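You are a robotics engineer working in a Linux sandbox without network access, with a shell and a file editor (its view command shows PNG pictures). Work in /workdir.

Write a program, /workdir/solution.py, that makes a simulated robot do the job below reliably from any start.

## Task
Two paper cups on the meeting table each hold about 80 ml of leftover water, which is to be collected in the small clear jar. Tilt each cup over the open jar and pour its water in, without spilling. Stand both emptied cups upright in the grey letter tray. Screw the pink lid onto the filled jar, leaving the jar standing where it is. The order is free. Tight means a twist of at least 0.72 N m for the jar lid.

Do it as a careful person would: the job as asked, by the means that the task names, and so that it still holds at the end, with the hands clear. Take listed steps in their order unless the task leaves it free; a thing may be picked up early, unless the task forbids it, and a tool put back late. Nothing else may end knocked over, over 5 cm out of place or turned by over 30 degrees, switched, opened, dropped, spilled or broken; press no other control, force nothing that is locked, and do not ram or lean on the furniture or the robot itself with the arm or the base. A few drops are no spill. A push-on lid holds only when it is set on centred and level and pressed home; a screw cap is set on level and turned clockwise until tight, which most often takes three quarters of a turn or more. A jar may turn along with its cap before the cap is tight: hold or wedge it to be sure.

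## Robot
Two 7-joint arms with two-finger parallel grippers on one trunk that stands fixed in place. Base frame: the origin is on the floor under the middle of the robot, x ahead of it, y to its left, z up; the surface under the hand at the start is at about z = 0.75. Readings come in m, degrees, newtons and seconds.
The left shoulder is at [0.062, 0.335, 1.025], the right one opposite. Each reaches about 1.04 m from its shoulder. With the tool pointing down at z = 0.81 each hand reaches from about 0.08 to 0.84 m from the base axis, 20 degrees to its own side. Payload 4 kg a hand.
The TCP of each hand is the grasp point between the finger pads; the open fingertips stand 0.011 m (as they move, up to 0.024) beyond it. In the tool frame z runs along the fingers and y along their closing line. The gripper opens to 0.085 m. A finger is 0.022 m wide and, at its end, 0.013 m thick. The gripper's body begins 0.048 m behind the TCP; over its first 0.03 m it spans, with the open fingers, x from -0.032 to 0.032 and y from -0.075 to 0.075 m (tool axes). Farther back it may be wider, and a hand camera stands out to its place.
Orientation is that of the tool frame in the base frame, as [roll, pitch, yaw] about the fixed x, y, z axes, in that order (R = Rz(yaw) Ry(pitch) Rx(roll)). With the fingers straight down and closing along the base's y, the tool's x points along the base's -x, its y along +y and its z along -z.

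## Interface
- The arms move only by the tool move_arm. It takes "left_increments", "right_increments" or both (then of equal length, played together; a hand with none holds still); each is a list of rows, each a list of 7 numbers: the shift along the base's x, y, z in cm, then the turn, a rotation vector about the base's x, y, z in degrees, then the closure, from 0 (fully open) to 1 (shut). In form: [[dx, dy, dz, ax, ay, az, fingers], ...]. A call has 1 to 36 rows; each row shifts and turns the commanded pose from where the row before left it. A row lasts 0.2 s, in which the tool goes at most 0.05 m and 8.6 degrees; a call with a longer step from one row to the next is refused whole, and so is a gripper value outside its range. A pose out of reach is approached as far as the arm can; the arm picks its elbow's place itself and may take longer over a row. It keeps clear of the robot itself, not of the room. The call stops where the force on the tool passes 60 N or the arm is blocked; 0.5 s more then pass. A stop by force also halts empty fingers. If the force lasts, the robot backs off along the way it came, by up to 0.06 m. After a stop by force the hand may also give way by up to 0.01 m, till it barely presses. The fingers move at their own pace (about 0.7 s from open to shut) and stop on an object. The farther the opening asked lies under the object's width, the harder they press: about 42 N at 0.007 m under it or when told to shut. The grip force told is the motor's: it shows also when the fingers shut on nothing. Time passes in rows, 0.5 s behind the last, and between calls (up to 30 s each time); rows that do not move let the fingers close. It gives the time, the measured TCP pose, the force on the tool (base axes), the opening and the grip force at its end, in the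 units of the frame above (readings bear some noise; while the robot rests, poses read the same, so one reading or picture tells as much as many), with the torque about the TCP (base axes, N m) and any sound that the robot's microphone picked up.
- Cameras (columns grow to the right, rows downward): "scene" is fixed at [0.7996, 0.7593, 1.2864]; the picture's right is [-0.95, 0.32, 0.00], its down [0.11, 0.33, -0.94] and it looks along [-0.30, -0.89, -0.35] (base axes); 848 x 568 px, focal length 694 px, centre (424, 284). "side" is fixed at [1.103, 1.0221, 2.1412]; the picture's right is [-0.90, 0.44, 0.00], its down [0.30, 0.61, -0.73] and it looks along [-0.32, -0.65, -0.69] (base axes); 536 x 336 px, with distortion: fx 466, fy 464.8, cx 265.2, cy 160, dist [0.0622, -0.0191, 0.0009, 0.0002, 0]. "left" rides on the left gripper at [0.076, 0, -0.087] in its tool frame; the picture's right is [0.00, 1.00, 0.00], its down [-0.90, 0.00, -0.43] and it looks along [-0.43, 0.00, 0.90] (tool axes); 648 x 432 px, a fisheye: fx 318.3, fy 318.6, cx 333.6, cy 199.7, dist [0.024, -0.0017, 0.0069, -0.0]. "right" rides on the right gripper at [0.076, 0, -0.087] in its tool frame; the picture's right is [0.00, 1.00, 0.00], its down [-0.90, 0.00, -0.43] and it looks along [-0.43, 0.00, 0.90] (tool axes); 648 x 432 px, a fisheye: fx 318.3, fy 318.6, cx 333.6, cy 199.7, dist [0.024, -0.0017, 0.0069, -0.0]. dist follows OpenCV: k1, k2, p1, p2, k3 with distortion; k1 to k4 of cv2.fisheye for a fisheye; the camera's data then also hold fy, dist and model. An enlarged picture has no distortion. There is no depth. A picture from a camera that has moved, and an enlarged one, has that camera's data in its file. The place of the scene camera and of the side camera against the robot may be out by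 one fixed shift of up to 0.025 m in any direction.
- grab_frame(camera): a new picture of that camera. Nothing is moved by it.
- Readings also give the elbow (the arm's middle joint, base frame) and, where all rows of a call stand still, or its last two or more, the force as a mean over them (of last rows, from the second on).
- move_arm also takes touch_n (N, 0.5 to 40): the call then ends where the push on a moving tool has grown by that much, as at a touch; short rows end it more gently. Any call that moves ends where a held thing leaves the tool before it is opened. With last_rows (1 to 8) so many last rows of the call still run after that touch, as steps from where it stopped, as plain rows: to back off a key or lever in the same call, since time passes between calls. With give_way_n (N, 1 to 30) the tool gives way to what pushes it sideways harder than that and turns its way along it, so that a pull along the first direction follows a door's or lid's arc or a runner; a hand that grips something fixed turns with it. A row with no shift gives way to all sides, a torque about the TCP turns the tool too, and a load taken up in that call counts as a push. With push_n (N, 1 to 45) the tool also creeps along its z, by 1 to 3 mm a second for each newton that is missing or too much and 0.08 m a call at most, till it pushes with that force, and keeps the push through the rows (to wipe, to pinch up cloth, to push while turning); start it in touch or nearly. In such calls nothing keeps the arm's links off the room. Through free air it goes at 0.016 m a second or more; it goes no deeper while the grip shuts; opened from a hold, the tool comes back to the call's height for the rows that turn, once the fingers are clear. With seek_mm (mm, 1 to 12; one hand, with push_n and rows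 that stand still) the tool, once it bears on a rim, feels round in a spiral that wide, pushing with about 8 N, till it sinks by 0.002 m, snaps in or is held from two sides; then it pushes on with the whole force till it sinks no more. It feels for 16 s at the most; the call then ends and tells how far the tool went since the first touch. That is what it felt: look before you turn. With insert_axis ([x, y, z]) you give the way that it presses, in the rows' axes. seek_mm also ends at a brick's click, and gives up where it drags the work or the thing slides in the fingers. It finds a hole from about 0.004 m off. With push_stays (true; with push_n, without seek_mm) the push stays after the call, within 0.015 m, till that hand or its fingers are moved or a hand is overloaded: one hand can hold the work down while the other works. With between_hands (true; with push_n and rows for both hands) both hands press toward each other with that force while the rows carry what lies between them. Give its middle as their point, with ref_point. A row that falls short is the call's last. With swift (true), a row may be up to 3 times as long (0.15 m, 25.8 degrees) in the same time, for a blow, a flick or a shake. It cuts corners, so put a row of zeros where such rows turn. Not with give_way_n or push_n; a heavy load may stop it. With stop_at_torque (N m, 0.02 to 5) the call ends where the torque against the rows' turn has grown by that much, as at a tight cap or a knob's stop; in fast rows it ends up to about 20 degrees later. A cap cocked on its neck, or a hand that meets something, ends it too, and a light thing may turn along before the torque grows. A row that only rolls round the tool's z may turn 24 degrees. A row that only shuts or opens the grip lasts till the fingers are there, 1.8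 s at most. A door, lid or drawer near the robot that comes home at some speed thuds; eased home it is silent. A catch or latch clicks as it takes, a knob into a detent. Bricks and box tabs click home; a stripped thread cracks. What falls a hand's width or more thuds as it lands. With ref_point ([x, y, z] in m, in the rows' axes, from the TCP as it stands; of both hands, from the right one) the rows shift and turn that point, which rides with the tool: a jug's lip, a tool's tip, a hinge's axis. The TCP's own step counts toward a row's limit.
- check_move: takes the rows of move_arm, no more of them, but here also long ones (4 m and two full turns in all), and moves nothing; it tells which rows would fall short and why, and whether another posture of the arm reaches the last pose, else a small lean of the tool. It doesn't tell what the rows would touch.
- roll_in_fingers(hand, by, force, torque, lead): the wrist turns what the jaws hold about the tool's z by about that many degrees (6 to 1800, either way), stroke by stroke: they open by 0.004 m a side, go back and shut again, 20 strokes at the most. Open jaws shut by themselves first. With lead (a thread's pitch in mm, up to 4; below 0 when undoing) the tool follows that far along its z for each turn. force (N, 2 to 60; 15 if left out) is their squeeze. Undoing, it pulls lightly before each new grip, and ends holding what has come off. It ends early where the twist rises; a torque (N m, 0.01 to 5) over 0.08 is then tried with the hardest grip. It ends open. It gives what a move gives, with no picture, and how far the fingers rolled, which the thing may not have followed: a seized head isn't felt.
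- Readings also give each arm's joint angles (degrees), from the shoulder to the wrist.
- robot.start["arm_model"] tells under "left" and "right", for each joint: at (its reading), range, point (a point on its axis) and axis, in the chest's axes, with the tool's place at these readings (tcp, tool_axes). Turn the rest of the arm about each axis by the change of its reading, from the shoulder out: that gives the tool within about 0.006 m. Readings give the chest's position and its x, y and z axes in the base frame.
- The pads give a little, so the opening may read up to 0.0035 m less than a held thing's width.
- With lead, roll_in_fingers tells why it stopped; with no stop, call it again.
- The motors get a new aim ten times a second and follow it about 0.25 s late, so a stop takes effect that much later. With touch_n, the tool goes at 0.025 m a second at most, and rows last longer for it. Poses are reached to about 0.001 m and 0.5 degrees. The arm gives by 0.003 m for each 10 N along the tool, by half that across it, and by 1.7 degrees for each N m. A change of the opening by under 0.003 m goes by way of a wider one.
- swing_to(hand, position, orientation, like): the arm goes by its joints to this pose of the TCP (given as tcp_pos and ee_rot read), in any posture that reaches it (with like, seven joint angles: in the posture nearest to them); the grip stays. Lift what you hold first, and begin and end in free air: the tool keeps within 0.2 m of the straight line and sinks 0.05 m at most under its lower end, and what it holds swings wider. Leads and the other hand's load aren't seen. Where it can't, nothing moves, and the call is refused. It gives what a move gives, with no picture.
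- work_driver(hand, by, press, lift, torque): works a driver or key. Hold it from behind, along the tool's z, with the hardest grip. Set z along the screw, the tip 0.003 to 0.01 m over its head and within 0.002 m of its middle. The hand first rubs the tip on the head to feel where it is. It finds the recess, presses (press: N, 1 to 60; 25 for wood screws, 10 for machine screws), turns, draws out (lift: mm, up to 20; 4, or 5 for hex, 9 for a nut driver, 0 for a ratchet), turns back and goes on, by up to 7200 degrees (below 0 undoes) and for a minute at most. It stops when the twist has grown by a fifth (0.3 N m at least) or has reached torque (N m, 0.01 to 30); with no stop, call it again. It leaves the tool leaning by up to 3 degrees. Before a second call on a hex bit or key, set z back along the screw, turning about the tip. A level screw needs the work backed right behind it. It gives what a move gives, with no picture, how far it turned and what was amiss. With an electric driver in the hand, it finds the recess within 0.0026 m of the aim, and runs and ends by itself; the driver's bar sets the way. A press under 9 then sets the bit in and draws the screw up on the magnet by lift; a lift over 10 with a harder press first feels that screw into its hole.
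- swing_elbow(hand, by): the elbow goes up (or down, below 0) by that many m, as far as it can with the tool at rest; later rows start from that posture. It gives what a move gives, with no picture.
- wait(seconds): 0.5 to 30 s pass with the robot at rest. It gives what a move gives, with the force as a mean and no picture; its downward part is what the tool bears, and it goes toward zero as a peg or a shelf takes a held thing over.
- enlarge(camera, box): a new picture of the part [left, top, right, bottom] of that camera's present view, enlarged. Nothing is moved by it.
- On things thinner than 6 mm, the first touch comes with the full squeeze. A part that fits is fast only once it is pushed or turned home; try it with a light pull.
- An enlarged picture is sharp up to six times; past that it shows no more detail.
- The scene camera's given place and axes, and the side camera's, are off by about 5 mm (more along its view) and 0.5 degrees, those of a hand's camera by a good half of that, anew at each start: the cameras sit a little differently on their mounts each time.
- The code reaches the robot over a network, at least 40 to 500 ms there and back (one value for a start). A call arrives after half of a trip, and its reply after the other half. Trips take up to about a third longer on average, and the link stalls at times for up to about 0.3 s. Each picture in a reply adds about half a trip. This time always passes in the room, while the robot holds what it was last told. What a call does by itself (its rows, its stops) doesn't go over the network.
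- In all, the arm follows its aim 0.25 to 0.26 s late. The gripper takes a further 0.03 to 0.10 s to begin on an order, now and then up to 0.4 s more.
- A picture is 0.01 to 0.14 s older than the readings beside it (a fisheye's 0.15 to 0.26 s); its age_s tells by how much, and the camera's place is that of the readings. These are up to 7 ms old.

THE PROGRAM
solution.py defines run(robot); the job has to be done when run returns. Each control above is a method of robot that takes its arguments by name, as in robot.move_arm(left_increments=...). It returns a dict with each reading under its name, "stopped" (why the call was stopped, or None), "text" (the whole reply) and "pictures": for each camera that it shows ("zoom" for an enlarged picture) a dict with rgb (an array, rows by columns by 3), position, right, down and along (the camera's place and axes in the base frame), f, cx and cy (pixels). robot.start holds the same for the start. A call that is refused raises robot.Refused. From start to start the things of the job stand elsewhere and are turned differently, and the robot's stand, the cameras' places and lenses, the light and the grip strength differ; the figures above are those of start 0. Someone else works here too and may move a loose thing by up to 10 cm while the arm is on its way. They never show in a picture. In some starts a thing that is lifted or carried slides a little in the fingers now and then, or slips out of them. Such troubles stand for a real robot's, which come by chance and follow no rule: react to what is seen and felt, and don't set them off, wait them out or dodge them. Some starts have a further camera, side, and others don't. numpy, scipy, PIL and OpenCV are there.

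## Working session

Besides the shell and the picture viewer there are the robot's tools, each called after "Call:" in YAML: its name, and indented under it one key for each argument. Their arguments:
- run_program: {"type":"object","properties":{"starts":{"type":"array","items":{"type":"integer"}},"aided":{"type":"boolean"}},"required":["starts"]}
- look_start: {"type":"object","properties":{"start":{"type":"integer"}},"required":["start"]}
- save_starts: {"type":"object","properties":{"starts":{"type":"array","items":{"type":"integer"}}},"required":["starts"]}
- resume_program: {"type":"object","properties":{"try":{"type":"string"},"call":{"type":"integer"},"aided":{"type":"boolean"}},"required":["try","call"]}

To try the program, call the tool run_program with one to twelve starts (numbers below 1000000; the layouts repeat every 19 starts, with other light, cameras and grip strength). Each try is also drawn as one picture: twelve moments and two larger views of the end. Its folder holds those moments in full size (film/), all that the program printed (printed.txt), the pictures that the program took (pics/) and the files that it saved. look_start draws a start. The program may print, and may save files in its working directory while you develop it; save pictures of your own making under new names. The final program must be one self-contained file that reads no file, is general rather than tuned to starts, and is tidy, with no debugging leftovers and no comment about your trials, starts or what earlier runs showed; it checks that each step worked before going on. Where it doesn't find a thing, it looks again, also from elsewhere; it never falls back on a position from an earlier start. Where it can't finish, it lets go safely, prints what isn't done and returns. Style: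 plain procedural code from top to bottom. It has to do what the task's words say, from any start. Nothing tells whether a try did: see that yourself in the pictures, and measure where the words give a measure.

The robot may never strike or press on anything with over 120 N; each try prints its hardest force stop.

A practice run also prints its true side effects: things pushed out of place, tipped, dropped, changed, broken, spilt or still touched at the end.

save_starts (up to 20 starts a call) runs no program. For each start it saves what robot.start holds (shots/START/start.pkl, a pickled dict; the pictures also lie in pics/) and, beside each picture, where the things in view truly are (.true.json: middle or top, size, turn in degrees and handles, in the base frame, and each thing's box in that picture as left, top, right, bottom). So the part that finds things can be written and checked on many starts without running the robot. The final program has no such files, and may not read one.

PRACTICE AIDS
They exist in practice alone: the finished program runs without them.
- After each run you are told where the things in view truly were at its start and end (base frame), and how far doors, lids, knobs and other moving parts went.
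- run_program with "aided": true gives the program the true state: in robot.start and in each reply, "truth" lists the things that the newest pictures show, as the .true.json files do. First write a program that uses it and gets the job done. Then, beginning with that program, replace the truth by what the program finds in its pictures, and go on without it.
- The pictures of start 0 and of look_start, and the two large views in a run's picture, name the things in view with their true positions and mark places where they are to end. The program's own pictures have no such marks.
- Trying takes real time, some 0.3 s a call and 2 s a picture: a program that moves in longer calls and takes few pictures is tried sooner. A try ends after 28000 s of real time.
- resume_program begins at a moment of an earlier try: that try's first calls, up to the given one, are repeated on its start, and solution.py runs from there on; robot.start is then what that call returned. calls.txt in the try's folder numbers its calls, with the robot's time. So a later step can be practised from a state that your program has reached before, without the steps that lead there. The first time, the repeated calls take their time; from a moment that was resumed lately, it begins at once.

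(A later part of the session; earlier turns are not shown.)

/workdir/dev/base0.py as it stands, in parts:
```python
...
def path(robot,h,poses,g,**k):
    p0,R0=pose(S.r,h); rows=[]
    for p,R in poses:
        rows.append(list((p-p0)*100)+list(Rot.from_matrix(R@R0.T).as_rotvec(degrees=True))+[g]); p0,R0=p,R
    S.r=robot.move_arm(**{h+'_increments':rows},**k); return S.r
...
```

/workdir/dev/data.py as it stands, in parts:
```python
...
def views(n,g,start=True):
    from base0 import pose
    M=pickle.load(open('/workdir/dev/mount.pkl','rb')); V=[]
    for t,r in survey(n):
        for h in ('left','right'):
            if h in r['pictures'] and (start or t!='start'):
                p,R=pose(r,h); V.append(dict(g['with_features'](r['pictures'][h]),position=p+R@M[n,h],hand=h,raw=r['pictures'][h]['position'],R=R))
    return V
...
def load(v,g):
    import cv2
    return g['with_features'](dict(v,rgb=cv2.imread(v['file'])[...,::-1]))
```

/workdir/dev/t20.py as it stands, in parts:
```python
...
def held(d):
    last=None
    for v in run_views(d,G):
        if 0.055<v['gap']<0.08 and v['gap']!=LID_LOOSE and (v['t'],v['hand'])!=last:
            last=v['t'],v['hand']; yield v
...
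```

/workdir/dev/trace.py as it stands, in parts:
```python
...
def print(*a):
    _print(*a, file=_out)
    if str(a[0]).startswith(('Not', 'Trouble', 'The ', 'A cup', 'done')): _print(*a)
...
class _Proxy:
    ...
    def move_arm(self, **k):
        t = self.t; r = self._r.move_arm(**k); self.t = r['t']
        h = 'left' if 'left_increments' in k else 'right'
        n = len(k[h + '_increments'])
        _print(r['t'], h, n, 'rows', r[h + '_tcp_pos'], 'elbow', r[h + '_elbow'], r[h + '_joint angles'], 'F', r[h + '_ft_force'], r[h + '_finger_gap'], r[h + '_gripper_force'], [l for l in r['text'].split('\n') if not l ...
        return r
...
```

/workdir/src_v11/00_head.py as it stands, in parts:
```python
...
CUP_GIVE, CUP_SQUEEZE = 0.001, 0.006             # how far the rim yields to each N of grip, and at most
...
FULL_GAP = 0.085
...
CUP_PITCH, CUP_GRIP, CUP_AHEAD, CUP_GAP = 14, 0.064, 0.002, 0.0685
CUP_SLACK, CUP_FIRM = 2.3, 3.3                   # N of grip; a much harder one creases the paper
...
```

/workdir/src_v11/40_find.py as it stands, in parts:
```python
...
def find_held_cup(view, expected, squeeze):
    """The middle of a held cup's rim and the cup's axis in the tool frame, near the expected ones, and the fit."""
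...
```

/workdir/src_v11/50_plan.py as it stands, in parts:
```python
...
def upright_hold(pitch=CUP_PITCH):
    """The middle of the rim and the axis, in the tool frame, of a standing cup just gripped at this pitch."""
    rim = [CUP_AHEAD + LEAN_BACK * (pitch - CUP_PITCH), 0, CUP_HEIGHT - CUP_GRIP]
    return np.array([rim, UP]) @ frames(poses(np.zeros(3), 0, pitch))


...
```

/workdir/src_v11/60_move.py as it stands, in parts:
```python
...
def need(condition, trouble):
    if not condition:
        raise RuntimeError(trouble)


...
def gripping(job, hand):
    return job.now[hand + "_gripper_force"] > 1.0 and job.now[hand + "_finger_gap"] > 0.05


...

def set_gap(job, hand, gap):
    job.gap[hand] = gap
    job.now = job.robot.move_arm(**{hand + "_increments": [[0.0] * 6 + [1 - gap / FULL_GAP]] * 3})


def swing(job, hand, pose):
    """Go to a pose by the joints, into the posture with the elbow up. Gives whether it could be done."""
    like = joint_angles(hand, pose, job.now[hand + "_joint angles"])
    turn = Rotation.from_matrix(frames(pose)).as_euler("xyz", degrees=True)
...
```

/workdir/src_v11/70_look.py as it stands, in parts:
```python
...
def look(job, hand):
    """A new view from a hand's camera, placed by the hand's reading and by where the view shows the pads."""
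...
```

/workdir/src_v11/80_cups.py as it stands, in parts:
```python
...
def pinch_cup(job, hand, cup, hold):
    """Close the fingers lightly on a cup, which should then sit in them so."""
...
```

```bash
cd /workdir; cat src/80_cups.py
```

```text
# ---------------------------------------------------------------- taking and leaving things

def reach_round(job, hand, thing):
    """Put the open fingers round a cup or the jar, looking at it from above and from close by.

    If it has moved at the close look, the hand draws back before it rises, lest a rim hang on the fingers.
    """
    for _ in range(6):
        plans, efforts = grip_plans(job, hand, thing)
        plan = plans[choose(job, hand, plans, efforts)]
        if as_planned(job, hand, thing):
            move(job, hand, plan[1], speed=0.025)
            if stays(job, hand, thing):
                grip = grip_poses(job, thing, *plan[2, 3:5])
                move(job, hand, [grip + 0.7 * (plan[1] - plan[2]), grip], speed=0.012)
                return
            try_move(job, hand, drawn_back(plan[1], 0.05), speed=0.008)
    raise RuntimeError(f"the {thing.name} wasn't found in one place for long enough")


def leave(job, hand, thing):
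    """Draw the open fingers back from a standing thing, starting low enough that a cup's rim can't hang on them."""
    pose = job.pose[hand]
    for height in floor_height(job, thing.at) + CUP_FREE - np.array([0, 0.012]):
        try_move(job, hand, at_height(pose, height), speed=0.004, touch_n=5)
        move(job, hand, shifted(job.pose[hand], 0.075, 0.035), speed=0.008)
        if thing is job.jar or track(job, thing, look(job, hand)):
            return


def withdraw(job, hand):
    """Open the fingers, draw them back from a cup or jar that stands between them, and go up."""
    pose, steep = job.pose[hand], job.pose[hand][4] > 60
    job.held.pop(hand, None)
    set_gap(job, hand, LID_LOOSE if steep else FULL_GAP)
    if not steep and pose[2] < TABLE + CUP_HEIGHT + 0.015 and not pose[5]:
        for thing in round_things(job, [job.lid]):
            if length(thing.at - pose[:2]) < 0.05:
                leave(job, hand, thing)
    move(job, hand, raised(job.pose[hand], LID_TRAVEL if steep else TRAVEL), speed=0.02)
    if steep:
        set_gap(job, hand, FULL_GAP)


def set_down(job, hand, lowest):
    """Lower what a hand holds toward a pose until it touches, and let it go."""
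    try_move(job, hand, lowest, speed=0.0015, touch_n=1.5)
    withdraw(job, hand)


# ---------------------------------------------------------------- the cups

def cup_hold(job, hand):
    """How the cup sits in the fingers: the middle of its rim and its axis, in the tool frame.

    The cup tapers, so the grip goes slack where it has ridden up, and is then tightened.
    """
    expected = job.held[hand].hold
    for _ in range(4):
        force = job.now[hand + "_gripper_force"]
        hold, fit = find_held_cup(look(job, hand), expected, min(CUP_GIVE * force, CUP_SQUEEZE))
        if force > CUP_SLACK or fit < 0.4:
            break
        set_gap(job, hand, job.gap[hand] - 0.0032)
    need(gripping(job, hand), "the cup has slipped from the fingers")
    return hold if fit > 0.25 else expected


def slid(hold, before, most):
    """Whether the rim or the foot of a held cup is more than so far from where it was."""
    shift, turn = hold - before
    return max(length(shift), length(shift - CUP_HEIGHT * turn)) > most


def pour_hold(job, hand):
    """How the cup sits in the fingers, which for pouring must be well away from its lip."""
    hold = cup_hold(job, hand)
    need(not slid(hold, upright_hold(), 0.018), "the cup has slid in the fingers")
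    return hold


def pinch_cup(job, hand, cup, hold):
    """Close the fingers lightly on a cup, which should then sit in them so."""
    for gap in CUP_GAP - np.array([0, 0.0015, 0.003, 0.0045]):
        set_gap(job, hand, gap)
        if job.now[hand + "_gripper_force"] > CUP_FIRM:
            break
    need(gripping(job, hand), "the fingers shut beside the cup")
    job.held[hand], cup.hold, cup.stood = cup, hold, False


def pick_cup(job, hand, cup):
    """Grip a cup and lift it a little. If a full one slides in the fingers, it is set down and gripped anew."""
    for _ in range(4):
        reach_round(job, hand, cup)
        grip = job.pose[hand]
        pinch_cup(job, hand, cup, upright_hold(grip[4]))
        try_move(job, hand, shifted(grip, up=0.025), speed=0.008)
        if gripping(job, hand) and not (cup.full and slid(cup_hold(job, hand), cup.hold, 0.012)):
            return
        set_down(job, hand, shifted(grip, up=-0.02))
    raise RuntimeError("the cup keeps sliding in the fingers")


def weight(job, hand):
    job.now = job.robot.wait(seconds=2.0)
    return -job.now[hand + "_mean force"][2]


def tilt_cup(job, hand, azimuth, side):
    """Tilt the cup over the jar's mouth until it is past level, and back. Gives the weight that it lost."""
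    before = weight(job, hand)
    if not stays(job, hand, job.jar):
        return None
    move(job, hand, pour_poses(job.jar.at, azimuth, side, pour_hold(job, hand))[1:3], speed=0.01, spin=4)
    path = pour_poses(job.jar.at, azimuth, side, pour_hold(job, hand))
    trouble = try_move(job, hand, path[2:], speed=0.005, spin=2.2)
    job.now = job.robot.wait(seconds=2.5)
    move(job, hand, path[side * path[:, 5] < side * job.pose[hand][5] + 1][:0:-1], spin=4)
    need(not trouble, f"the {hand} arm stopped while pouring: {trouble}")
    return before - weight(job, hand)


def pour(job, hand, cup):
    """Empty the held cup into the jar. If it hasn't got clearly lighter, it is tilted once more."""
    tilts = 0
    for _ in range(6):
        plans, efforts = pour_plans(job, hand, cup, pour_hold(job, hand))
        plan = plans[choose(job, hand, plans, efforts)]
        azimuth, side, hold = plan[1, 3], np.sign(plan[1, 5]), pour_hold(job, hand)
        move(job, hand, plan[1], spin=5)
        if as_planned(job, hand, job.jar):
            move(job, hand, pour_poses(job.jar.at, azimuth, side, hold)[1], speed=0.02)
            lost = tilt_cup(job, hand, azimuth, side)
            tilts += lost is not None
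            cup.full = lost is None or lost < 0.35 and tilts < 2
        move(job, hand, plan[1::-1])
        if not cup.full:
            print(f"A cup is poured out: it got {lost:.2f} N lighter.")
            return
    raise RuntimeError("the cup couldn't be brought over the jar")


def stand_cup(job, hand, cup, near=None):
    """Stand the held cup in the tray, or else on the table near a point, and see that it stands."""
    bumps = []
    for play in np.linspace(0.008, 0.036, 8):
        hold = cup_hold(job, hand)
        if near is None:
            plans, efforts, spots = tray_plans(job, hand, cup, hold)
            efforts += room_for_next(job, cup, spots)
        else:
            plans, efforts, spots = table_plans(job, hand, cup, hold, near)
        efforts += sum(5 * np.exp(-length((plans[:, 2] - bump) * [1, 1, 0, 0.002, 0.002, 0]) / 0.04) for bump in bumps)
        best = choose(job, hand, plans, efforts)
        spot, azimuth, lean = spots[best], plans[best, 2, 3], plans[best, 2, 4] - upright_pitch(hold)
        if not as_planned(job, hand):
            continue
        move(job, hand, shifted(plans[best, 1], up=TRAY_WALL - 0.01), speed=0.025)
        latest = cup_hold(job, hand)
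        stand = stand_poses(spot, azimuth, lean, latest)
        if slid(latest, hold, play) or clearance(job, hand_balls(stand, FULL_GAP), [cup]) < -0.002:
            continue
        if try_move(job, hand, [hover_poses(stand), shifted(stand, up=0.008)], speed=0.005, spin=2.5, touch_n=3):
            bumps.append(plans[best, 2])
            continue
        latest = cup_hold(job, hand)
        if slid(latest, hold, play):
            continue
        cup.at, cup.stood = spot[:2], True
        set_down(job, hand, shifted(stand_poses(spot, azimuth, lean, latest), up=-0.035))
        as_planned(job, hand, cup, *(other for other in job.cups if stored(job, other)))
        return
    raise RuntimeError("no free place was found for the cup")


def put_cup(job, hand, cup):
    """Stand the held cup in the tray if it is empty and the hand reaches there, else near the jar."""
    to_tray = not cup.full and np.isfinite(tray_plans(job, hand, cup, cup_hold(job, hand))[1].min())
    stand_cup(job, hand, cup, None if to_tray else job.jar.at)


def clear_cup(job, cup):
    """Take a cup as far on its way, over the jar to the tray, as one hand can."""
    locate(job, cup, job.jar, job.tray)
    hand = best_hand(job, cup)
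    cup.tries[hand] += 1
    if not job.inspected:
        inspect_tray(job, hand)
    pick_cup(job, hand, cup)
    if cup.full and np.isfinite(pour_plans(job, hand, cup, upright_hold())[1].min()):
        pour(job, hand, cup)
    put_cup(job, hand, cup)
    park(job, hand)


def reach_tipped(job, hand):
    """Put the open fingers round the tipped cup, looking at it from above and from close by."""
    for _ in range(4):
        best = choose(job, hand, *tipped_plans(job, hand))
        if tipped_stays(job, hand):
            move(job, hand, tipped_plans(job, hand)[0][best, 1], speed=0.02)
            if tipped_stays(job, hand):
                try_move(job, hand, tipped_plans(job, hand)[0][best, 1:], speed=0.005, touch_n=5)
                return
    raise RuntimeError("the tipped cup wasn't found in one place for long enough")


def lay_cup(job, hand, pitch):
    """Lay the held cup on its side, with the hand at this pitch."""
    plans, efforts = lay_plans(job, hand, pitch)
    lay = plans[choose(job, hand, plans, efforts), 1]
    move(job, hand, shifted(lay, up=0.06), speed=0.025)
    try_move(job, hand, lay, speed=0.005, touch_n=2)
    job.held.pop(hand).at = None
    set_gap(job, hand, FULL_GAP)
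    move(job, hand, drawn_back(job.pose[hand], 0.05), speed=0.008)


def recover_cup(job, cup):
    """Find a lost cup, and stand it up if it has tipped over. Where the arm can't, it first lays it nearer."""
    job.tipped.at = None
    survey(job, [cup, job.tipped], enough=any)
    if cup.at is not None:
        return
    need(job.tipped.at is not None, "a cup is nowhere to be seen")
    locate(job, job.jar, job.tray)
    hand = min(HANDS, key=lambda hand: tipped_plans(job, hand)[1].min() + cup.tries[hand])
    cup.tries[hand] += 1
    reach_tipped(job, hand)
    pinch_cup(job, hand, cup, upright_hold())
    cup.spilt, cup.full = cup.spilt or cup.full, False
    cup.at, pitch_upright = job.tipped.at[:2], job.pose[hand][4] - job.tipped.at[3]
    move(job, hand, raised(job.pose[hand]), speed=0.012)
    if pitch_upright > -10:
        put_cup(job, hand, cup)
    else:
        lay_cup(job, hand, CUP_LYING + pitch_upright)
    park(job, hand)
```

```bash
cd /workdir; cat src/90_run.py; cat dev/trace.py; grep -n "gripping\|CUP_SLACK\|CUP_FIRM" src/*.py
```

```text
# ---------------------------------------------------------------- the job

def new_job(robot):
    """What is known of the robot and the things; a thing's place is None while it is missing."""
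    def thing(name, fit, sign, radius, height, **more):
        return SimpleNamespace(name=name, at=None, fit=fit, sign=sign, sure=0.5, step=0.007, radius=radius,
                               height=height, **more)

    pink, tan = ("pink", 0.04, 25, 0.05), ("tan", 0.05, 9, 0.08)
    return SimpleNamespace(
        robot=robot, now=robot.start, pose={}, aim={}, held={}, gap=dict.fromkeys(HANDS, FULL_GAP),
        mount=dict.fromkeys(HANDS, (CAMERA_MOUNT, 0.2)), edge=(0.0, 0.0), inspected=False, capped=False, closed=False,
        cups=[thing("cup", cup_fit, tan, CUP_RIM, CUP_HEIGHT, grip=(CUP_GRIP, CUP_PITCH, CUP_AHEAD), hold=None,
                    full=True, spilt=False, stood=False, tries=dict.fromkeys(HANDS, 0)) for _ in range(2)],
        jar=thing("jar", jar_fit, pink, JAR_RADIUS, JAR_HEIGHT, grip=(JAR_GRIP, JAR_PITCH, JAR_AHEAD)),
        lid=thing("lid", lid_fit, pink, LID_RADIUS, LID_HEIGHT, pitch=90, tries=[]),
        tray=SimpleNamespace(name="tray", at=None, sure=0.4, step=0.02),
        tipped=SimpleNamespace(name="tipped cup", at=None, sign=tan, sure=0.5, step=0.014))


def begin(job):
    """Bring both hands up, with the cameras on top, and find the things."""
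    for hand in HANDS:
        look(job, hand)
    for hand in HANDS * 2:
        if hand not in job.pose:
            swing(job, hand, poses(np.array([0.45, 0.36 * SIDE[hand], 1.2]), 0, 90))
    need(len(job.pose) == 2, "an arm can't be brought into its posture")
    survey(job, [job.jar, job.lid, *job.cups, job.tray], least=3)


def put_away(job, hand):
    """Put down what a hand holds, or note that it is lost, and bring the hand out of the way."""
    thing = job.held.get(hand)
    if thing is None or thing is job.jar or thing is job.lid and job.capped:
        withdraw(job, hand)
    elif thing is job.lid and gripping(job, hand):
        lay_lid(job, hand)
    elif thing is not job.lid and attempt(job, cup_hold, hand):
        stand_cup(job, hand, thing, job.pose[hand][:2])
    else:
        thing.at = job.pose[hand][:2]
        withdraw(job, hand)
        thing.at = None
    park(job, hand)


def let_go(job):
    """Clear both hands: an empty one first, one that steadies the jar last. At worst a load is set down where it is."""
    for hand in sorted(job.pose, key=lambda hand: (hand in job.held) + (job.held.get(hand) is job.jar)):
        if not any(attempt(job, put_away, hand) for _ in range(3)) and hand in job.held:
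            thing = job.held[hand]
            thing.at = job.pose[hand][:2]
            attempt(job, set_down, hand, unrolled(at_height(job.pose[hand], 0.02)))
            thing.at = None


def remoteness(job, cup):
    return np.inf if cup.at is None or job.jar.at is None else length(cup.at - job.jar.at)


def run(robot):
    job = new_job(robot)
    if attempt(job, begin):
        for cup in sorted(job.cups, key=lambda cup: remoteness(job, cup)) * 2:
            for _ in range(5):
                step = recover_cup if cup.at is None else clear_cup
                if not stored(job, cup) and not attempt(job, step, cup):
                    let_go(job)
        for _ in range(8):
            if not job.closed and not attempt(job, close_jar):
                let_go(job)
    undone = ["a cup isn't emptied into the jar" for cup in job.cups if cup.full]
    undone += ["a cup fell over before it was known to be empty" for cup in job.cups if cup.spilt]
    undone += ["a cup hasn't been stood in the tray" for cup in job.cups if not stored(job, cup)]
    undone += [] if job.closed else ["the lid isn't tight on the jar"]
    print("Not done: " + "; ".join(undone) if undone else "The job is done.")


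# ---- development tracing (not part of the final program)
import pickle as _pk, time as _tm
_log = []
_out = open('trace.txt', 'w', buffering=1)
_print = print
def print(*a):
    _print(*a, file=_out)
    if str(a[0]).startswith(('Not', 'Trouble', 'The ', 'A cup', 'done')): _print(*a)
def _wrap(name, show):
    f = globals()[name]
    def g(job, *a, **k):
        r = f(job, *a, **k)
        try: show(job, a, r)
        except Exception as e: print('trace', name, e)
        return r
    globals()[name] = g
def _keep(job, a, v):
    _log.append(dict(truth=_truth[0], force=job.now[a[0] + '_gripper_force'], read_gap=job.now[a[0] + '_finger_gap'], t=job.now['t'], hand=a[0], gap=job.gap[a[0]], **{k: x for k, x in v.items() if k not in ('rgb', 'light', 'pink', 'tan', 'grey', 'colour', 'rough')}))
    _pk.dump(_log, open('views.pkl', 'wb'))
_wrap('look', _keep)
def _h(job, a, r):
    F = frames(poses(np.zeros(3), 0, CUP_PITCH))
    print(job.now['t'], 'hold', a[0], ((r[0] - upright_hold()[0]) @ F.T * 1e3).round(1), 'lean', round(np.degrees(np.arctan2(-r[1, 2], r[1, 0])), 1), 'fit', _last[0], 'grip', job.now[a[0] + '_finger_gap'], job.now[a[0] + '_gripper_force'])
_last = [0]
_fr = find_held_cup
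def find_held_cup(*a):
    r = _fr(*a); _last[0] = round(r[1], 2); return r
_wrap('cup_hold', _h)
_wrap('choose', lambda job, a, r: print(job.now['t'], 'plan', a[0], a[1][r, -1].round(2), 'effort', a[2][r].round(1), 'best', a[2].min().round(1)))
_wrap('try_move', lambda job, a, r: r and print(job.now['t'], 'STOP', a[0], r[:90], job.pose[a[0]].round(3), job.now[a[0] + '_ft_force']))
_wrap('as_planned', lambda job, a, r: print(job.now['t'], 'as_planned', r, [(x.name, x.at.round(4)) for x in a[1:]]))
_wrap('in_reach', lambda job, a, r: r or print('   not in reach', a[1][-1].round(2), job.now[a[0] + '_joint angles']))
_wrap('survey', lambda job, a, r: print(job.now['t'], 'survey done'))
_st = search_table
def search_table(job, thing, views, b=()):
    t0 = _tm.process_time(); r = _st(job, thing, views, b); print('search', thing.name, len(views), len(b), r[0].round(3), round(r[1], 2), 'cpu %.1f' % (_tm.process_time() - t0)); return r
_tr = track
_fo = find_round
def find_round(*a):
    r = _fo(*a); _fit[0] = round(r[1], 2); return r
_fit = [0]
def track(job, thing, view):
    old = thing.at; r = _tr(job, thing, view)
    if length((thing.at - old)[:2]) > .015: print('   MOVED', thing.name, old.round(3), thing.at.round(3))
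    return r
np.set_printoptions(suppress=True, linewidth=200)
_truth = [None]
_nj = new_job
class _Proxy:
    def __init__(self, r): self._r = r
    def __getattr__(self, k): return getattr(self._r, k)
    def grab_frame(self, **k):
        r = self._r.grab_frame(**k); _truth[0] = r.get('truth'); return r
    def move_arm(self, **k):
        t = self.t; r = self._r.move_arm(**k); self.t = r['t']
        h = 'left' if 'left_increments' in k else 'right'
        n = len(k[h + '_increments'])
        _print(r['t'], h, n, 'rows', r[h + '_tcp_pos'], 'elbow', r[h + '_elbow'], r[h + '_joint angles'], 'F', r[h + '_ft_force'], r[h + '_finger_gap'], r[h + '_gripper_force'], [l for l in r['text'].split('\n') if not l.startswith(('t:', 'left_', 'right_', 'chest', 'left joints', 'right joints'))], file=_moves)
        return r
    t = 0
_moves = open('moves.txt', 'w', buffering=1)
def new_job(robot): return _nj(_Proxy(robot))
def _true(job, hand, name):
    tcp, axes = measured(job, hand)
    o = [o for o in _truth[0] or [] if name in o['name'] and length(np.array(o['centre']) - tcp) < .05]
    return (o[0], ((np.array(o[0]['centre']) - tcp) @ axes @ frames(poses(np.zeros(3), 0, job.pose[hand][4] if name == 'lid' else CUP_PITCH)).T * 1e3).round(1), o[0]['tilt']) if o else None
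_wrap('cup_hold', lambda job, a, r: _truth[0] and print('      true', _true(job, a[0], 'cup')[1:], 'pitch/roll', job.pose[a[0]][4:].round()))
_wrap('lid_hold', lambda job, a, r: print(job.now['t'], 'lid hold', (frames(poses(np.zeros(3), 0, job.lid.pitch)) @ r * 1e3).round(1), 'fit', _lf[0]))
_lf = [0]
_fl = find_lid
def find_lid(*a):
    r = _fl(*a); _lf[0] = round(r[1], 2); return r
_wrap('inspect_tray', lambda job, a, r: print('tray', job.inspected, job.tray.at.round(4)))
def _sw(self, **k):
    h = k['hand']
    try: r = self._r.swing_to(**k)
    except self._r.Refused as e:
        print('swing refused', str(e)[:150], np.round(k['position'], 2), np.round(k['like'])); raise
    _print(r['t'], h, 0, 'rows', r[h + '_tcp_pos'], 'elbow', r[h + '_elbow'], r[h + '_joint angles'], 'F', r[h + '_ft_force'], r[h + '_finger_gap'], r[h + '_gripper_force'], [l for l in r['text'].split('\n') if not l.startswith(('t:', 'left_', 'right_', 'chest', 'left joints', 'right joints'))], file=_moves)
    d = np.abs(np.array(r[h + '_joint angles']) - k['like'])
    if d[[1, 3, 5]].max() > 15: print(r['t'], 'swing odd', r[h + '_joint angles'], np.round(k['like']))
    return r
_Proxy.swing_to = _sw
_wrap('begin', lambda job, a, r: print('found', [(t.name, t.at is not None and t.at.round(3)) for t in loose_things(job)], job.edge))
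_wrap('tilt_cup', lambda job, a, r: print('weight', r and round(r, 2)))
_wrap('grip_on_jar', lambda job, a, r: print('settled', r.round(4), job.capped))
_wrap('seat_lid', lambda job, a, r: print(job.now['t'], 'seated', job.pose[a[0]].round(4)))
_wrap('turn_lid_over', lambda job, a, r: print('The lid was turned over'))
def _se(self, **k):
    h = k['hand']
    try: r = self._r.swing_elbow(**k)
    except self._r.Refused as e:
        print('elbow refused', str(e)[:150]); raise
    print(r['t'], 'elbow', round(k['by'], 3), r[h + '_elbow'], r[h + '_joint angles'], r['stopped'], [l for l in r['text'].split('\n') if not l.startswith(('t:', 'left_', 'right_', 'chest', 'left joints', 'right joints'))])
    return r
_Proxy.swing_elbow = _se
src/00_head.py:39:CUP_SLACK, CUP_FIRM = 2.3, 3.3                   # N of grip; a much harder one creases the paper
src/60_move.py:26:def gripping(job, hand):
src/60_move.py:73:        if trouble and not ("left the tool" in trouble and gripping(job, hand)):
src/80_cups.py:64:        if force > CUP_SLACK or fit < 0.4:
src/80_cups.py:67:    need(gripping(job, hand), "the cup has slipped from the fingers")
src/80_cups.py:88:        if job.now[hand + "_gripper_force"] > CUP_FIRM:
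src/80_cups.py:90:    need(gripping(job, hand), "the fingers shut beside the cup")
src/80_cups.py:101:        if gripping(job, hand) and not (cup.full and slid(cup_hold(job, hand), cup.hold, 0.012)):
src/85_lid.py:8:    need(gripping(job, hand), "the lid has slipped from the fingers")
src/85_lid.py:30:    need(gripping(job, hand), "the lid has slipped from the fingers")
src/85_lid.py:47:    need(gripping(job, taker), "the fingers shut beside the lid")
src/85_lid.py:69:        need(gripping(job, hand), "the fingers shut beside the lid")
src/85_lid.py:85:    need(gripping(job, hand), "the fingers shut beside the jar")
src/85_lid.py:98:    need(gripping(job, hand), "the fingers have lost the lid")
src/85_lid.py:136:            need(gripping(job, hand), "the fingers have lost the lid")
src/90_run.py:39:    elif thing is job.lid and gripping(job, hand):
```

```bash
cd /workdir; cat src/85_lid.py; ls runs | tail -40; cat runs/051_start246/printed.txt; cat runs/051_start246/calls.txt | cut -c1-170 | head -220
```

```text
# ---------------------------------------------------------------- the lid

def lid_hold(job, hand, view):
    """Where the middle of the held lid's lower edge is, in the tool frame."""
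    foot, fit = find_lid(view, view["tcp"] - LID_GRIP * UP)
    need(gripping(job, hand), "the lid has slipped from the fingers")
    need(fit > 0.5, "the lid sits badly in the fingers")
    return (foot - view["tcp"]) @ view["axes"]


def levelled(view, pitch):
    """A view turned about the TCP until the hand has this pitch, so that a lid gripped at that pitch lies level."""
    axes = frames(poses(np.zeros(3), 0, pitch))
    turn = axes @ view["axes"].T
    return dict(view, axes=axes, position=view["tcp"] + turn @ (view["position"] - view["tcp"]),
                **{name: turn @ view[name] for name in ("right", "down", "along")})


def over_lid(job, hand):
    """Bring a hand over the lid's place. Gives the pose of the grip there."""
    plans, efforts = lid_plans(job, hand, job.lid.at, job.lid.pitch)
    return plans[choose(job, hand, plans, efforts, LID_TRAVEL), 1]


def lay_lid(job, hand):
    """Put the held lid down at its place on the table."""
    grip = over_lid(job, hand)
    need(gripping(job, hand), "the lid has slipped from the fingers")
    move(job, hand, shifted(grip, up=0.03), speed=0.025)
    set_down(job, hand, shifted(grip, up=-0.003))


def turn_lid_over(job, giver):
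    """Pass the held lid to the other hand, which takes it by its closed side and lays it down again."""
    taker, side = OTHER[giver], SIDE[giver]
    spot, pitch = lid_place(job, taker)
    offer = poses(HANDOVER, -side * job.lid.pitch, 0, -side * 90)
    take = shifted(poses(HANDOVER, side * 90, pitch - 89), grip_height(pitch) - LID_HEIGHT)
    travel(job, giver, drawn_back(offer, LID_GRIP))
    offer[:3] -= frames(offer) @ lid_hold(job, giver, levelled(look(job, giver), job.lid.pitch))
    move(job, giver, offer)
    travel(job, taker, shifted(take, 0.1))
    move(job, taker, take, speed=0.008, touch_n=5)
    set_gap(job, taker, 0.0)
    need(gripping(job, taker), "the fingers shut beside the lid")
    job.held[taker], job.lid.at, job.lid.pitch = job.held.pop(giver), spot, pitch
    set_gap(job, giver, FULL_GAP)
    move(job, giver, shifted(offer, 0.1), speed=0.012)
    park(job, giver)
    lay_lid(job, taker)
    park(job, taker)


def pick_lid(job, hand, pitch):
    """Grip the lid from above and lift it a little. If it lay upside down, it is turned over and gripped anew."""
    for _ in range(6):
        job.lid.pitch = pitch
        grip = over_lid(job, hand)
        if not as_planned(job, hand, job.lid):
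            continue
        move(job, hand, shifted(np.r_[job.lid.at, grip[2:]], up=0.04), speed=0.025)
        if not stays(job, hand, job.lid):
            continue
        grip[:2] = job.lid.at
        move(job, hand, [shifted(grip, up=0.025), grip], speed=0.008)
        set_gap(job, hand, 0.0)
        need(gripping(job, hand), "the fingers shut beside the lid")
        job.held[hand] = job.lid
        move(job, hand, shifted(grip, up=0.03), speed=0.012)
        view = look(job, hand)
        offset = lid_hold(job, hand, view)
        if not hollow_side_up(view, view["tcp"] + view["axes"] @ offset):
            return
        turn_lid_over(job, hand)
    raise RuntimeError("the lid wasn't found in one place for long enough")


def hold_jar(job, hand):
    reach_round(job, hand, job.jar)
    need(stays(job, hand, job.jar), "the jar isn't between the fingers")
    move(job, hand, grip_poses(job, job.jar, job.pose[hand][3], JAR_PITCH))
    set_gap(job, hand, 0.0)
    need(gripping(job, hand), "the fingers shut beside the jar")
    job.held[hand] = job.jar


def grip_on_jar(job, hand):
    """See how the lid lies on the jar between the loose fingers, and grip it so. Gives its lower edge's middle."""
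    foot, fit = find_lid(look(job, hand), at(job.jar.at, LID_SEATED))
    job.capped = fit > 0.5 and foot[2] < TABLE + LID_SEATED + 0.004
    job.jar.fit = capped_fit if job.capped else jar_fit
    job.held[hand] = job.lid
    need(fit > 0.5, "the lid has fallen off the jar")
    move(job, hand, poses(foot + grip_height(job.pose[hand][4]) * UP, *job.pose[hand][3:5]))
    set_gap(job, hand, 0.0)
    need(gripping(job, hand), "the fingers have lost the lid")
    return foot


def seat_lid(job, hand, azimuth, pitch):
    """Set the held lid over the jar's neck, down to the thread, and loosen the fingers so that it settles."""
    travel(job, hand, poses(at(job.jar.at, 0.155), azimuth, pitch), LID_TRAVEL)
    view = look(job, hand)
    offset = lid_hold(job, hand, view)
    jar, fit = find_round(jar_fit, [view], job.jar.at + square(0.015, 0.002), 0.002)
    aim = (jar if fit > 0.2 else job.jar.at) - (view["tcp"] - job.pose[hand][:3])[:2]
    move(job, hand, turn_poses(aim, JAR_HEIGHT + 0.008, azimuth, pitch, offset), speed=0.012)
    try_move(job, hand, turn_poses(aim, LID_SEATED - 0.004, azimuth, pitch, offset), speed=0.0015, touch_n=5)
    tcp, axes = measured(job, hand)
    if (tcp + axes @ offset)[2] > TABLE + LID_SEATED + 0.002:
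        still = rows_for(job, hand, job.pose[hand][None])
        job.now = job.robot.move_arm(**still, push_n=8, seek_mm=5, insert_axis=[0, 0, -1])
        job.aim[hand] = measured(job, hand)
        job.pose[hand] = np.r_[job.aim[hand][0], job.pose[hand][3:]]
    set_gap(job, hand, LID_LOOSE)
    move(job, hand, shifted(job.pose[hand], up=0.004))


def screw_lid(job, hand, foot, turns, pitch):
    """Turn the seated lid clockwise until it is tight: stroke by stroke, and in small steps once it resists."""
    turned, resisted, twist = 0.0, None, 0.0

    def on_thread(start, stop, press):
        way = np.linspace(start, stop, int(abs(stop - start) / 6) + 2)
        sunk = press + THREAD_LEAD * (turned + (start - way).clip(0)) / 360
        return poses(foot + (grip_height(pitch) - sunk[:, None]) * UP, way, pitch)

    while twist < TIGHT and turned < 1100 and (resisted is None or turned < resisted + 90):
        start = job.pose[hand][3]
        if start - turns[-1] < 5:
            set_gap(job, hand, LID_LOOSE)
            move(job, hand, on_thread(start, turns[0], 0))
            set_gap(job, hand, 0.0)
            need(gripping(job, hand), "the fingers have lost the lid")
            continue
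        if resisted is not None:
            move(job, hand, on_thread(start, start - 5, 0.001))
        elif try_move(job, hand, on_thread(start, turns[-1], 0.0015), spin=6, stop_at_torque=0.4):
            resisted = turned + start - job.pose[hand][3]
        turned += start - job.pose[hand][3]
        twist = job.now[hand + "_moment"][2]
        if resisted is None and twist > 0.4:
            resisted = turned
        elif resisted is not None and turned > resisted + 40 and twist < 0.25:
            resisted = None
    need(twist > TIGHT_ENOUGH, "the lid doesn't get tight")
    print(f"The lid is tight: it took a twist of {twist:.2f} N m after {turned:.0f} degrees.")


def close_jar(job):
    """Hold the jar with one hand and screw the lid on with the other."""
    locate(job, job.jar, *([] if job.capped else [job.lid]))
    hand, pitch = best_for_lid(job)
    holder = OTHER[hand]
    job.lid.tries.append((hand, pitch))
    if not job.capped:
        pick_lid(job, hand, pitch)
    aside = at(job.jar.at, LID_TRAVEL) + 0.22 * heading(job.edge[0] + 90 * SIDE[hand])
    travel(job, hand, poses(aside, bearing(aside - SHOULDER[hand]), pitch), LID_TRAVEL)
    hold_jar(job, holder)

    turns = stroke(job, hand, pitch, job.pose[holder])
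    while len(turns) > 4:
        plan = poses(at(job.jar.at, LID_SEATED + LID_GRIP), turns, pitch)
        if in_reach(job, hand, np.vstack([raised(plan[0], LID_TRAVEL), plan])):
            break
        turns = turns[2:-2]
    need(len(turns) > 4, "there is no room to turn the lid")
    for _ in range(4):
        if job.capped:
            spot = at(job.jar.at, LID_SEATED + grip_height(pitch) + 0.004)
            travel(job, hand, poses(spot, turns[0], pitch), LID_TRAVEL)
        else:
            seat_lid(job, hand, turns[0], pitch)
        foot = grip_on_jar(job, hand)
        if job.capped:
            break
    need(job.capped, "the lid doesn't go over the jar's neck")
    screw_lid(job, hand, foot, turns, pitch)

    withdraw(job, hand)
    job.closed = stays(job, hand, job.jar)
    park(job, hand)
    withdraw(job, holder)
    park(job, holder)
042_start5
043_start1
043_start103
043_start11
043_start13
043_start210
043_start232
043_start239
043_start4
044_start239
045_start5
046_start2
047_start2
048_start2
049_start13
049_start5
050_start13
050_start15
050_start5
050_start8
051_start240
051_start241
051_start242
051_start243
051_start244
051_start245
051_start246
051_start247
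051_start248
051_start249
051_start250
051_start251
052_start246
053_start246
054_start246
055_start246
056_start246
057_start246
058_start248
059_start248
A cup is poured out: it got 0.68 N lighter.
Trouble: the cup has slipped from the fingers
Trouble: the cup has slipped from the fingers
Trouble: the cup has slipped from the fingers
Trouble: the cup has slipped from the fingers
A cup is poured out: it got 0.77 N lighter.
Trouble: the lid has slipped from the fingers
Trouble: the lid has slipped from the fingers
Trouble: the lid has slipped from the fingers
The lid is tight: it took a twist of 1.11 N m after 267 degrees.
The job is done.
1 0.1 s grab_frame
2 0.6 s grab_frame
3 8.5 s swing_to
4 16.3 s swing_to
5 20.1 s swing_to
6 24.2 s swing_to
7 30.0 s swing_to
8 30.1 s grab_frame
9 34.0 s swing_to
10 38.1 s swing_to
11 43.9 s swing_to
12 44.0 s grab_frame
13 46.2 s swing_to
14 46.2 s grab_frame
15 48.3 s swing_to
16 48.4 s grab_frame
17 50.6 s swing_to
18 50.7 s grab_frame
19 52.8 s swing_to
20 52.9 s grab_frame
21 63.2 s swing_to
22 65.2 s swing_to
23 76.0 s swing_to
24 76.0 s grab_frame
25 78.7 s swing_to
26 80.9 s swing_to
27 80.9 s check_move
28 81.0 s grab_frame
29 81.1 s grab_frame
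30 84.3 s move_arm
31 84.3 s grab_frame
32 87.1 s move_arm
33 89.1 s move_arm
34 90.9 s move_arm
35 90.9 s grab_frame
36 91.5 s grab_frame
37 94.2 s move_arm
38 96.7 s swing_to
39 99.2 s swing_to
40 102.0 s swing_to
41 104.8 s swing_to
42 107.3 s swing_to
43 107.3 s check_move
44 107.4 s grab_frame
45 110.4 s move_arm
46 110.5 s grab_frame
47 110.6 s grab_frame
48 113.1 s move_arm
49 115.7 s wait
50 115.7 s grab_frame
51 116.0 s grab_frame
52 118.4 s move_arm
53 118.5 s grab_frame
54 125.5 s move_arm
55 128.5 s wait
56 133.7 s move_arm
57 136.4 s wait
58 139.2 s move_arm
59 139.2 s grab_frame
60 142.2 s grab_frame
61 157.5 s swing_to
62 159.8 s swing_to
63 160.6 s swing_to
64 163.5 s swing_to
65 163.5 s check_move
66 163.6 s grab_frame
67 163.7 s grab_frame
68 166.8 s move_arm
69 166.8 s grab_frame
70 168.4 s move_arm
71 169.6 s move_arm
72 169.6 s grab_frame
73 171.4 s move_arm
74 173.0 s move_arm
75 178.1 s swing_to
76 181.2 s swing_to
77 181.2 s grab_frame
78 181.3 s grab_frame
79 190.7 s swing_to
80 194.8 s swing_to
81 198.5 s swing_to
82 198.5 s check_move
83 198.6 s grab_frame
84 202.5 s move_arm
85 202.6 s grab_frame
86 208.6 s move_arm
87 209.9 s move_arm
88 211.5 s move_arm
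89 212.9 s move_arm
90 214.2 s move_arm
91 218.4 s move_arm
92 220.8 s swing_to
93 222.5 s swing_to
94 224.4 s swing_to
95 224.4 s check_move
96 226.6 s move_arm
97 230.2 s move_arm
98 231.7 s move_arm
99 234.1 s move_arm
100 236.4 s move_arm
101 238.5 s swing_to
102 242.5 s swing_to
103 248.3 s swing_to
104 248.4 s grab_frame
105 248.5 s grab_frame
106 259.3 s swing_to
107 263.4 s swing_to
108 265.2 s swing_to
109 265.2 s check_move
110 265.3 s grab_frame
111 269.2 s move_arm
112 269.2 s grab_frame
113 274.9 s move_arm
114 276.4 s move_arm
115 280.6 s move_arm
116 280.6 s grab_frame
117 284.1 s grab_frame
118 287.7 s swing_to
119 291.8 s swing_to
120 293.8 s swing_to
121 295.4 s swing_to
122 296.8 s swing_to
123 298.4 s swing_to
124 298.4 s check_move
125 298.4 s grab_frame
126 298.6 s grab_frame
127 302.0 s move_arm
128 302.0 s grab_frame
129 307.4 s move_arm
130 307.4 s grab_frame
131 310.5 s move_arm
132 311.9 s move_arm
133 313.0 s move_arm
134 316.2 s move_arm
135 316.2 s grab_frame
136 318.6 s move_arm
137 318.6 s grab_frame
138 318.7 s grab_frame
139 323.0 s swing_to
140 331.5 s swing_to
141 337.9 s swing_to
142 338.0 s check_move
143 338.0 s grab_frame
144 338.1 s grab_frame
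145 342.0 s move_arm
146 342.0 s grab_frame
147 344.9 s move_arm
148 346.2 s move_arm
149 347.6 s move_arm
150 349.0 s move_arm
151 350.8 s move_arm
152 350.8 s grab_frame
153 353.1 s grab_frame
154 364.3 s move_arm
155 365.7 s swing_to
156 366.9 s swing_to
157 368.2 s swing_to
158 369.5 s swing_to
159 374.3 s swing_to
160 374.4 s check_move
161 374.4 s grab_frame
162 374.5 s grab_frame
163 377.6 s move_arm
164 377.6 s grab_frame
165 379.4 s move_arm
166 380.5 s move_arm
167 380.6 s grab_frame
168 382.7 s move_arm
169 384.6 s move_arm
170 388.0 s swing_to
171 390.6 s swing_to
172 390.6 s grab_frame
173 390.7 s grab_frame
174 400.6 s swing_to
175 404.7 s swing_to
176 407.6 s swing_to
177 410.2 s swing_to
178 410.2 s check_move
179 410.3 s grab_frame
180 414.5 s move_arm
181 414.5 s grab_frame
182 421.0 s move_arm
183 422.5 s move_arm
184 426.7 s move_arm
185 426.8 s grab_frame
186 429.5 s grab_frame
187 433.2 s swing_to
188 435.2 s swing_to
189 437.4 s swing_to
190 441.6 s swing_to
191 443.4 s swing_to
192 445.1 s swing_to
193 446.6 s swing_to
194 448.1 s swing_to
195 448.2 s check_move
196 448.2 s grab_frame
197 448.3 s grab_frame
198 450.8 s move_arm
199 451.1 s grab_frame
200 456.3 s move_arm
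201 456.3 s grab_frame
202 459.8 s move_arm
203 461.1 s move_arm
204 462.5 s move_arm
205 465.7 s move_arm
206 465.7 s grab_frame
207 468.2 s move_arm
208 468.2 s grab_frame
209 468.4 s grab_frame
210 474.1 s swing_to
211 482.8 s swing_to
212 485.8 s swing_to
213 489.3 s swing_to
214 489.4 s check_move
215 489.4 s grab_frame
216 489.5 s grab_frame
217 494.0 s move_arm
218 494.1 s grab_frame
219 496.9 s move_arm
220 498.5 s move_arm
```

```bash
cd /workdir; cat > /tmp/st.py <<'E'
import glob,re,ast,numpy as np,pickle
F=[]
for d in sorted(glob.glob('runs/0[2-5]*_start*')):
    n=int(d[5:8])
    if n<25 or n>=52: continue
    try: V=pickle.load(open(d+'/views.pkl','rb'))
    except Exception as e: continue
    seq=[(v['t'],v['hand'],v['gap'],v.get('read_gap'),v.get('force')) for v in V if 0.05<v['gap']<0.0686 and v.get('force') is not None]
    F+= [s[4] for s in seq]
    low=[i for i,s in enumerate(seq) if s[4]<=2.3 or s[2]<0.0675]
    if low:
        print(d, ' '.join(f"{seq[i][0]:.0f}{seq[i][1][0]}:{seq[i][2]*1e3:.1f}/{seq[i][3]*1e3:.1f}/{seq[i][4]}" for i in sorted(set(j for i in low for j in (i-1,i,i+1) if 0<=j<len(seq)))[:14]))
print(len(F), np.histogram(F,[0,.5,1,1.5,2,2.3,3,3.5,4,5,6,7,8,10,50]))
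E
python3 /tmp/st.py | cut -c1-330
```

```text
runs/030_start9 170r:68.5/69.9/4.7 176r:68.5/68.6/0.8 178r:65.3/65.4/2.1 180r:62.1/66.2/11.6 180r:62.1/66.2/11.6 188r:62.1/65.4/11.1 191r:62.1/65.4/11.1 196r:62.1/65.4/10.9 317r:68.5/69.9/5.1 382r:68.5/69.5/3.3 470r:68.5/68.4/0.1 518r:68.5/70.3/5.6
runs/031_start10 343l:68.5/69.9/4.4 505l:67.0/69.8/7.0 505l:67.0/69.8/7.0 524l:67.0/69.2/6.1 526l:67.0/69.2/6.0 531l:67.0/69.2/5.6 583r:68.5/70.0/4.0
runs/031_start18 589r:68.5/70.8/5.5 610r:68.5/68.5/0.9 612r:68.5/68.5/0.9 614r:65.3/65.7/1.6 616r:62.1/63.2/4.2 616r:62.1/63.2/4.2 620r:62.1/63.2/3.9 622r:62.1/63.2/3.7 627r:62.1/62.6/3.5 627r:62.1/62.6/3.5 633r:62.1/62.6/3.4 636r:62.1/62.6/3.1 641r:62.1/62.6/2.9 692l:68.5/71.0/4.3
runs/031_start2 520l:68.5/70.4/4.4 586l:68.5/68.1/0.0 641l:68.5/71.5/5.4
runs/031_start3 521r:68.5/70.0/4.6 526r:68.5/68.8/0.9 528r:65.3/65.2/1.6 530r:62.1/63.1/3.0 530r:62.1/63.1/3.0 539r:62.1/63.1/3.1 542r:62.1/63.1/3.0 548r:62.1/63.1/3.6 640l:68.5/70.6/5.7
runs/031_start8 689l:68.5/70.7/6.1 708l:68.5/68.7/0.8 711l:68.5/68.3/0.7 713l:65.3/66.1/1.4 715l:62.1/63.2/3.8 715l:62.1/63.2/3.8 720l:62.1/63.2/4.1 722l:62.1/63.2/3.5 728l:62.1/63.2/3.8 775r:68.5/70.4/5.2
runs/032_start103 118l:68.5/69.7/5.9 132l:68.5/69.0/0.0
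runs/039_start210 127r:68.5/69.8/6.2 140r:68.5/69.3/0.1 143r:68.5/68.9/0.0 146r:68.5/69.2/0.1 182r:68.5/69.7/4.2
runs/041_start1 600l:68.5/69.8/4.5 640r:67.0/68.6/4.3 640r:67.0/68.6/4.3 653r:67.0/68.6/3.8 656r:67.0/68.6/4.3 656r:67.0/68.6/4.3 661r:67.0/68.6/4.3 664r:67.0/68.6/4.3 664r:67.0/68.6/4.3 670r:67.0/68.6/4.2 673r:67.0/68.6/3.9 673r:67.0/68.6/3.9 678r:67.0/68.6/4.5 681r:67.0/68.6/4.0
runs/041_start2 198r:68.5/70.1/3.8 203r:68.5/68.7/1.1 205r:65.3/66.1/0.9 207r:62.1/63.6/3.0 207r:62.1/63.6/3.0 216r:62.1/63.2/2.7 219r:62.1/63.2/3.5 224r:62.1/63.2/3.3 267r:68.5/70.3/4.4
runs/042_start11 91r:67.0/68.1/4.6 91r:67.0/68.1/4.6 96r:67.0/68.1/4.6 100r:67.0/68.1/4.9 105r:67.0/68.1/4.6 105r:67.0/68.1/4.6 108r:67.0/68.1/5.2 130r:67.0/68.1/4.7 130r:67.0/68.1/4.7 139r:67.0/68.1/4.8 144r:67.0/68.1/4.6 149r:67.0/68.1/4.8 184l:68.5/70.0/4.9
runs/042_start13 135r:68.5/70.2/4.3 149r:68.5/68.7/1.0 153r:68.5/68.7/1.5 155r:65.3/65.6/2.1 157r:62.1/63.3/3.6 157r:62.1/63.3/3.6 168r:62.1/63.3/3.3 172r:62.1/63.3/2.8 172r:62.1/63.3/2.8 183r:62.1/63.3/3.3 186r:62.1/63.3/3.1 191r:62.1/63.3/3.6 239r:68.5/70.1/5.0
runs/043_start103 96l:68.5/65.9/21.8 127l:64.0/64.1/4.3 127l:64.0/64.1/4.3 137l:64.0/64.1/5.1 142l:64.0/64.1/4.6 148l:64.0/64.1/4.3 148l:64.0/64.1/4.3 152l:64.0/64.1/5.1 174l:64.0/64.7/4.8 174l:64.0/64.7/4.8 190l:64.0/64.7/4.4 195l:64.0/64.7/4.7 201l:64.0/64.7/4.0 250r:68.5/69.0/5.0
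runs/043_start13 155r:68.5/69.9/4.2 159r:68.5/69.3/0.6 161r:65.3/65.2/2.1 163r:62.1/63.3/3.3 163r:62.1/63.3/3.3 173r:62.1/63.3/2.8 173r:62.1/63.3/2.8 183r:62.1/63.3/3.2 186r:62.1/63.3/3.1 192r:62.1/63.3/3.4 234l:68.5/70.0/5.0
runs/043_start239 223l:68.5/70.1/4.4 231l:68.5/69.1/0.1 302r:65.5/66.5/1.7 302r:65.5/66.5/1.7 318r:65.5/66.5/1.5 321r:65.5/66.5/2.1 327r:65.5/66.5/1.5 517r:68.5/70.1/5.8 517r:68.5/70.1/5.8 531r:68.5/68.5/0.1 699l:67.0/68.9/6.0 699l:67.0/68.9/6.0 709l:67.0/68.9/6.0 713l:67.0/68.9/7.0
1473 (array([  9,   8,   3,   7,   4,  20,  77, 125, 678, 441,  69,  23,   2,
         7]), array([ 0. ,  0.5,  1. ,  1.5,  2. ,  2.3,  3. ,  3.5,  4. ,  5. ,  6. ,
        7. ,  8. , 10. , 50. ]))
```

```bash
cd /workdir; cat > /tmp/e1.py <<'E'
import sys; sys.path[:0]=['dev']; from ed import *
sub('00_head.py','''CUP_SLACK, CUP_FIRM = 2.3, 3.3                   # N of grip; a much harder one creases the paper
''','''CUP_SLACK, CUP_LIGHT, CUP_FIRM = 1.4, 2.2, 3.3   # N of grip: too little; enough for an empty cup, and for a full one
''')
sub('60_move.py','''def set_gap(job, hand, gap):
    job.gap[hand] = gap
    job.now = job.robot.move_arm(**{hand + "_increments": [[0.0] * 6 + [1 - gap / FULL_GAP]] * 3})
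''','''def set_gap(job, hand, gap):
    """Open or close the fingers, and let them come to rest."""
    job.gap[hand] = gap
    for _ in range(3):
        job.now = job.robot.move_arm(**{hand + "_increments": [[0.0] * 6 + [1 - gap / FULL_GAP]] * 3})
        if not job.now["stopped"]:
            return
''')
sub('80_cups.py','''    The cup tapers, so the grip goes slack where it has ridden up, and is then tightened.
    """
    expected = job.held[hand].hold
    for _ in range(4):
        force = job.now[hand + "_gripper_force"]
        hold, fit = find_held_cup(look(job, hand), expected, min(CUP_GIVE * force, CUP_SQUEEZE))
        if force > CUP_SLACK or fit < 0.4:
            break
        set_gap(job, hand, job.gap[hand] - 0.0032)
    need(gripping(job, hand), "the cup has slipped from the fingers")
''','''    The cup tapers, so the grip goes slack where it has ridden up. It is then tightened by one step and no more,
    because the paper would be crushed if the cup slid back.
    """
    expected = job.held[hand].hold
    for _ in range(2):
        force = job.now[hand + "_gripper_force"]
        hold, fit = find_held_cup(look(job, hand), expected, min(CUP_GIVE * force, CUP_SQUEEZE))
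        if force > CUP_SLACK or fit < 0.4 or job.gap[hand] < CUP_GAP - 0.002:
            break
        set_gap(job, hand, job.gap[hand] - 0.0032)
    need(gripping(job, hand) or fit > 0.4, "the cup has slipped from the fingers")
''')
sub('80_cups.py','''        if job.now[hand + "_gripper_force"] > CUP_FIRM:
''','''        if job.now[hand + "_gripper_force"] > (CUP_FIRM if cup.full else CUP_LIGHT):
''')
sub('80_cups.py','''    pinch_cup(job, hand, cup, upright_hold())
    cup.spilt, cup.full = cup.spilt or cup.full, False
''','''    cup.spilt, cup.full = cup.spilt or cup.full, False
    pinch_cup(job, hand, cup, upright_hold())
''')
E
python3 /tmp/e1.py; diff -r src src_v11 | head -70; grep -h " hold " runs/04[1-9]_*/trace.txt runs/03*/trace.txt | grep -v "lid hold" | awk '{f=$NF; fit=$(NF-3); if (f<1.2) print}' | head -40
```

```text
diff -r src/00_head.py src_v11/00_head.py
39c39
< CUP_SLACK, CUP_LIGHT, CUP_FIRM = 1.4, 2.2, 3.3   # N of grip: too little; enough for an empty cup, and for a full one
---
> CUP_SLACK, CUP_FIRM = 2.3, 3.3                   # N of grip; a much harder one creases the paper
diff -r src/60_move.py src_v11/60_move.py
85d84
<     """Open or close the fingers, and let them come to rest."""
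87,90c86
<     for _ in range(3):
<         job.now = job.robot.move_arm(**{hand + "_increments": [[0.0] * 6 + [1 - gap / FULL_GAP]] * 3})
<         if not job.now["stopped"]:
<             return
---
>     job.now = job.robot.move_arm(**{hand + "_increments": [[0.0] * 6 + [1 - gap / FULL_GAP]] * 3})
diff -r src/80_cups.py src_v11/80_cups.py
58,59c58
<     The cup tapers, so the grip goes slack where it has ridden up. It is then tightened by one step and no more,
<     because the paper would be crushed if the cup slid back.
---
>     The cup tapers, so the grip goes slack where it has ridden up, and is then tightened.
62c61
<     for _ in range(2):
---
>     for _ in range(4):
65c64
<         if force > CUP_SLACK or fit < 0.4 or job.gap[hand] < CUP_GAP - 0.002:
---
>         if force > CUP_SLACK or fit < 0.4:
68c67
<     need(gripping(job, hand) or fit > 0.4, "the cup has slipped from the fingers")
---
>     need(gripping(job, hand), "the cup has slipped from the fingers")
89c88
<         if job.now[hand + "_gripper_force"] > (CUP_FIRM if cup.full else CUP_LIGHT):
---
>         if job.now[hand + "_gripper_force"] > CUP_FIRM:
234d232
<     cup.spilt, cup.full = cup.spilt or cup.full, False
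235a234
>     cup.spilt, cup.full = cup.spilt or cup.full, False
```

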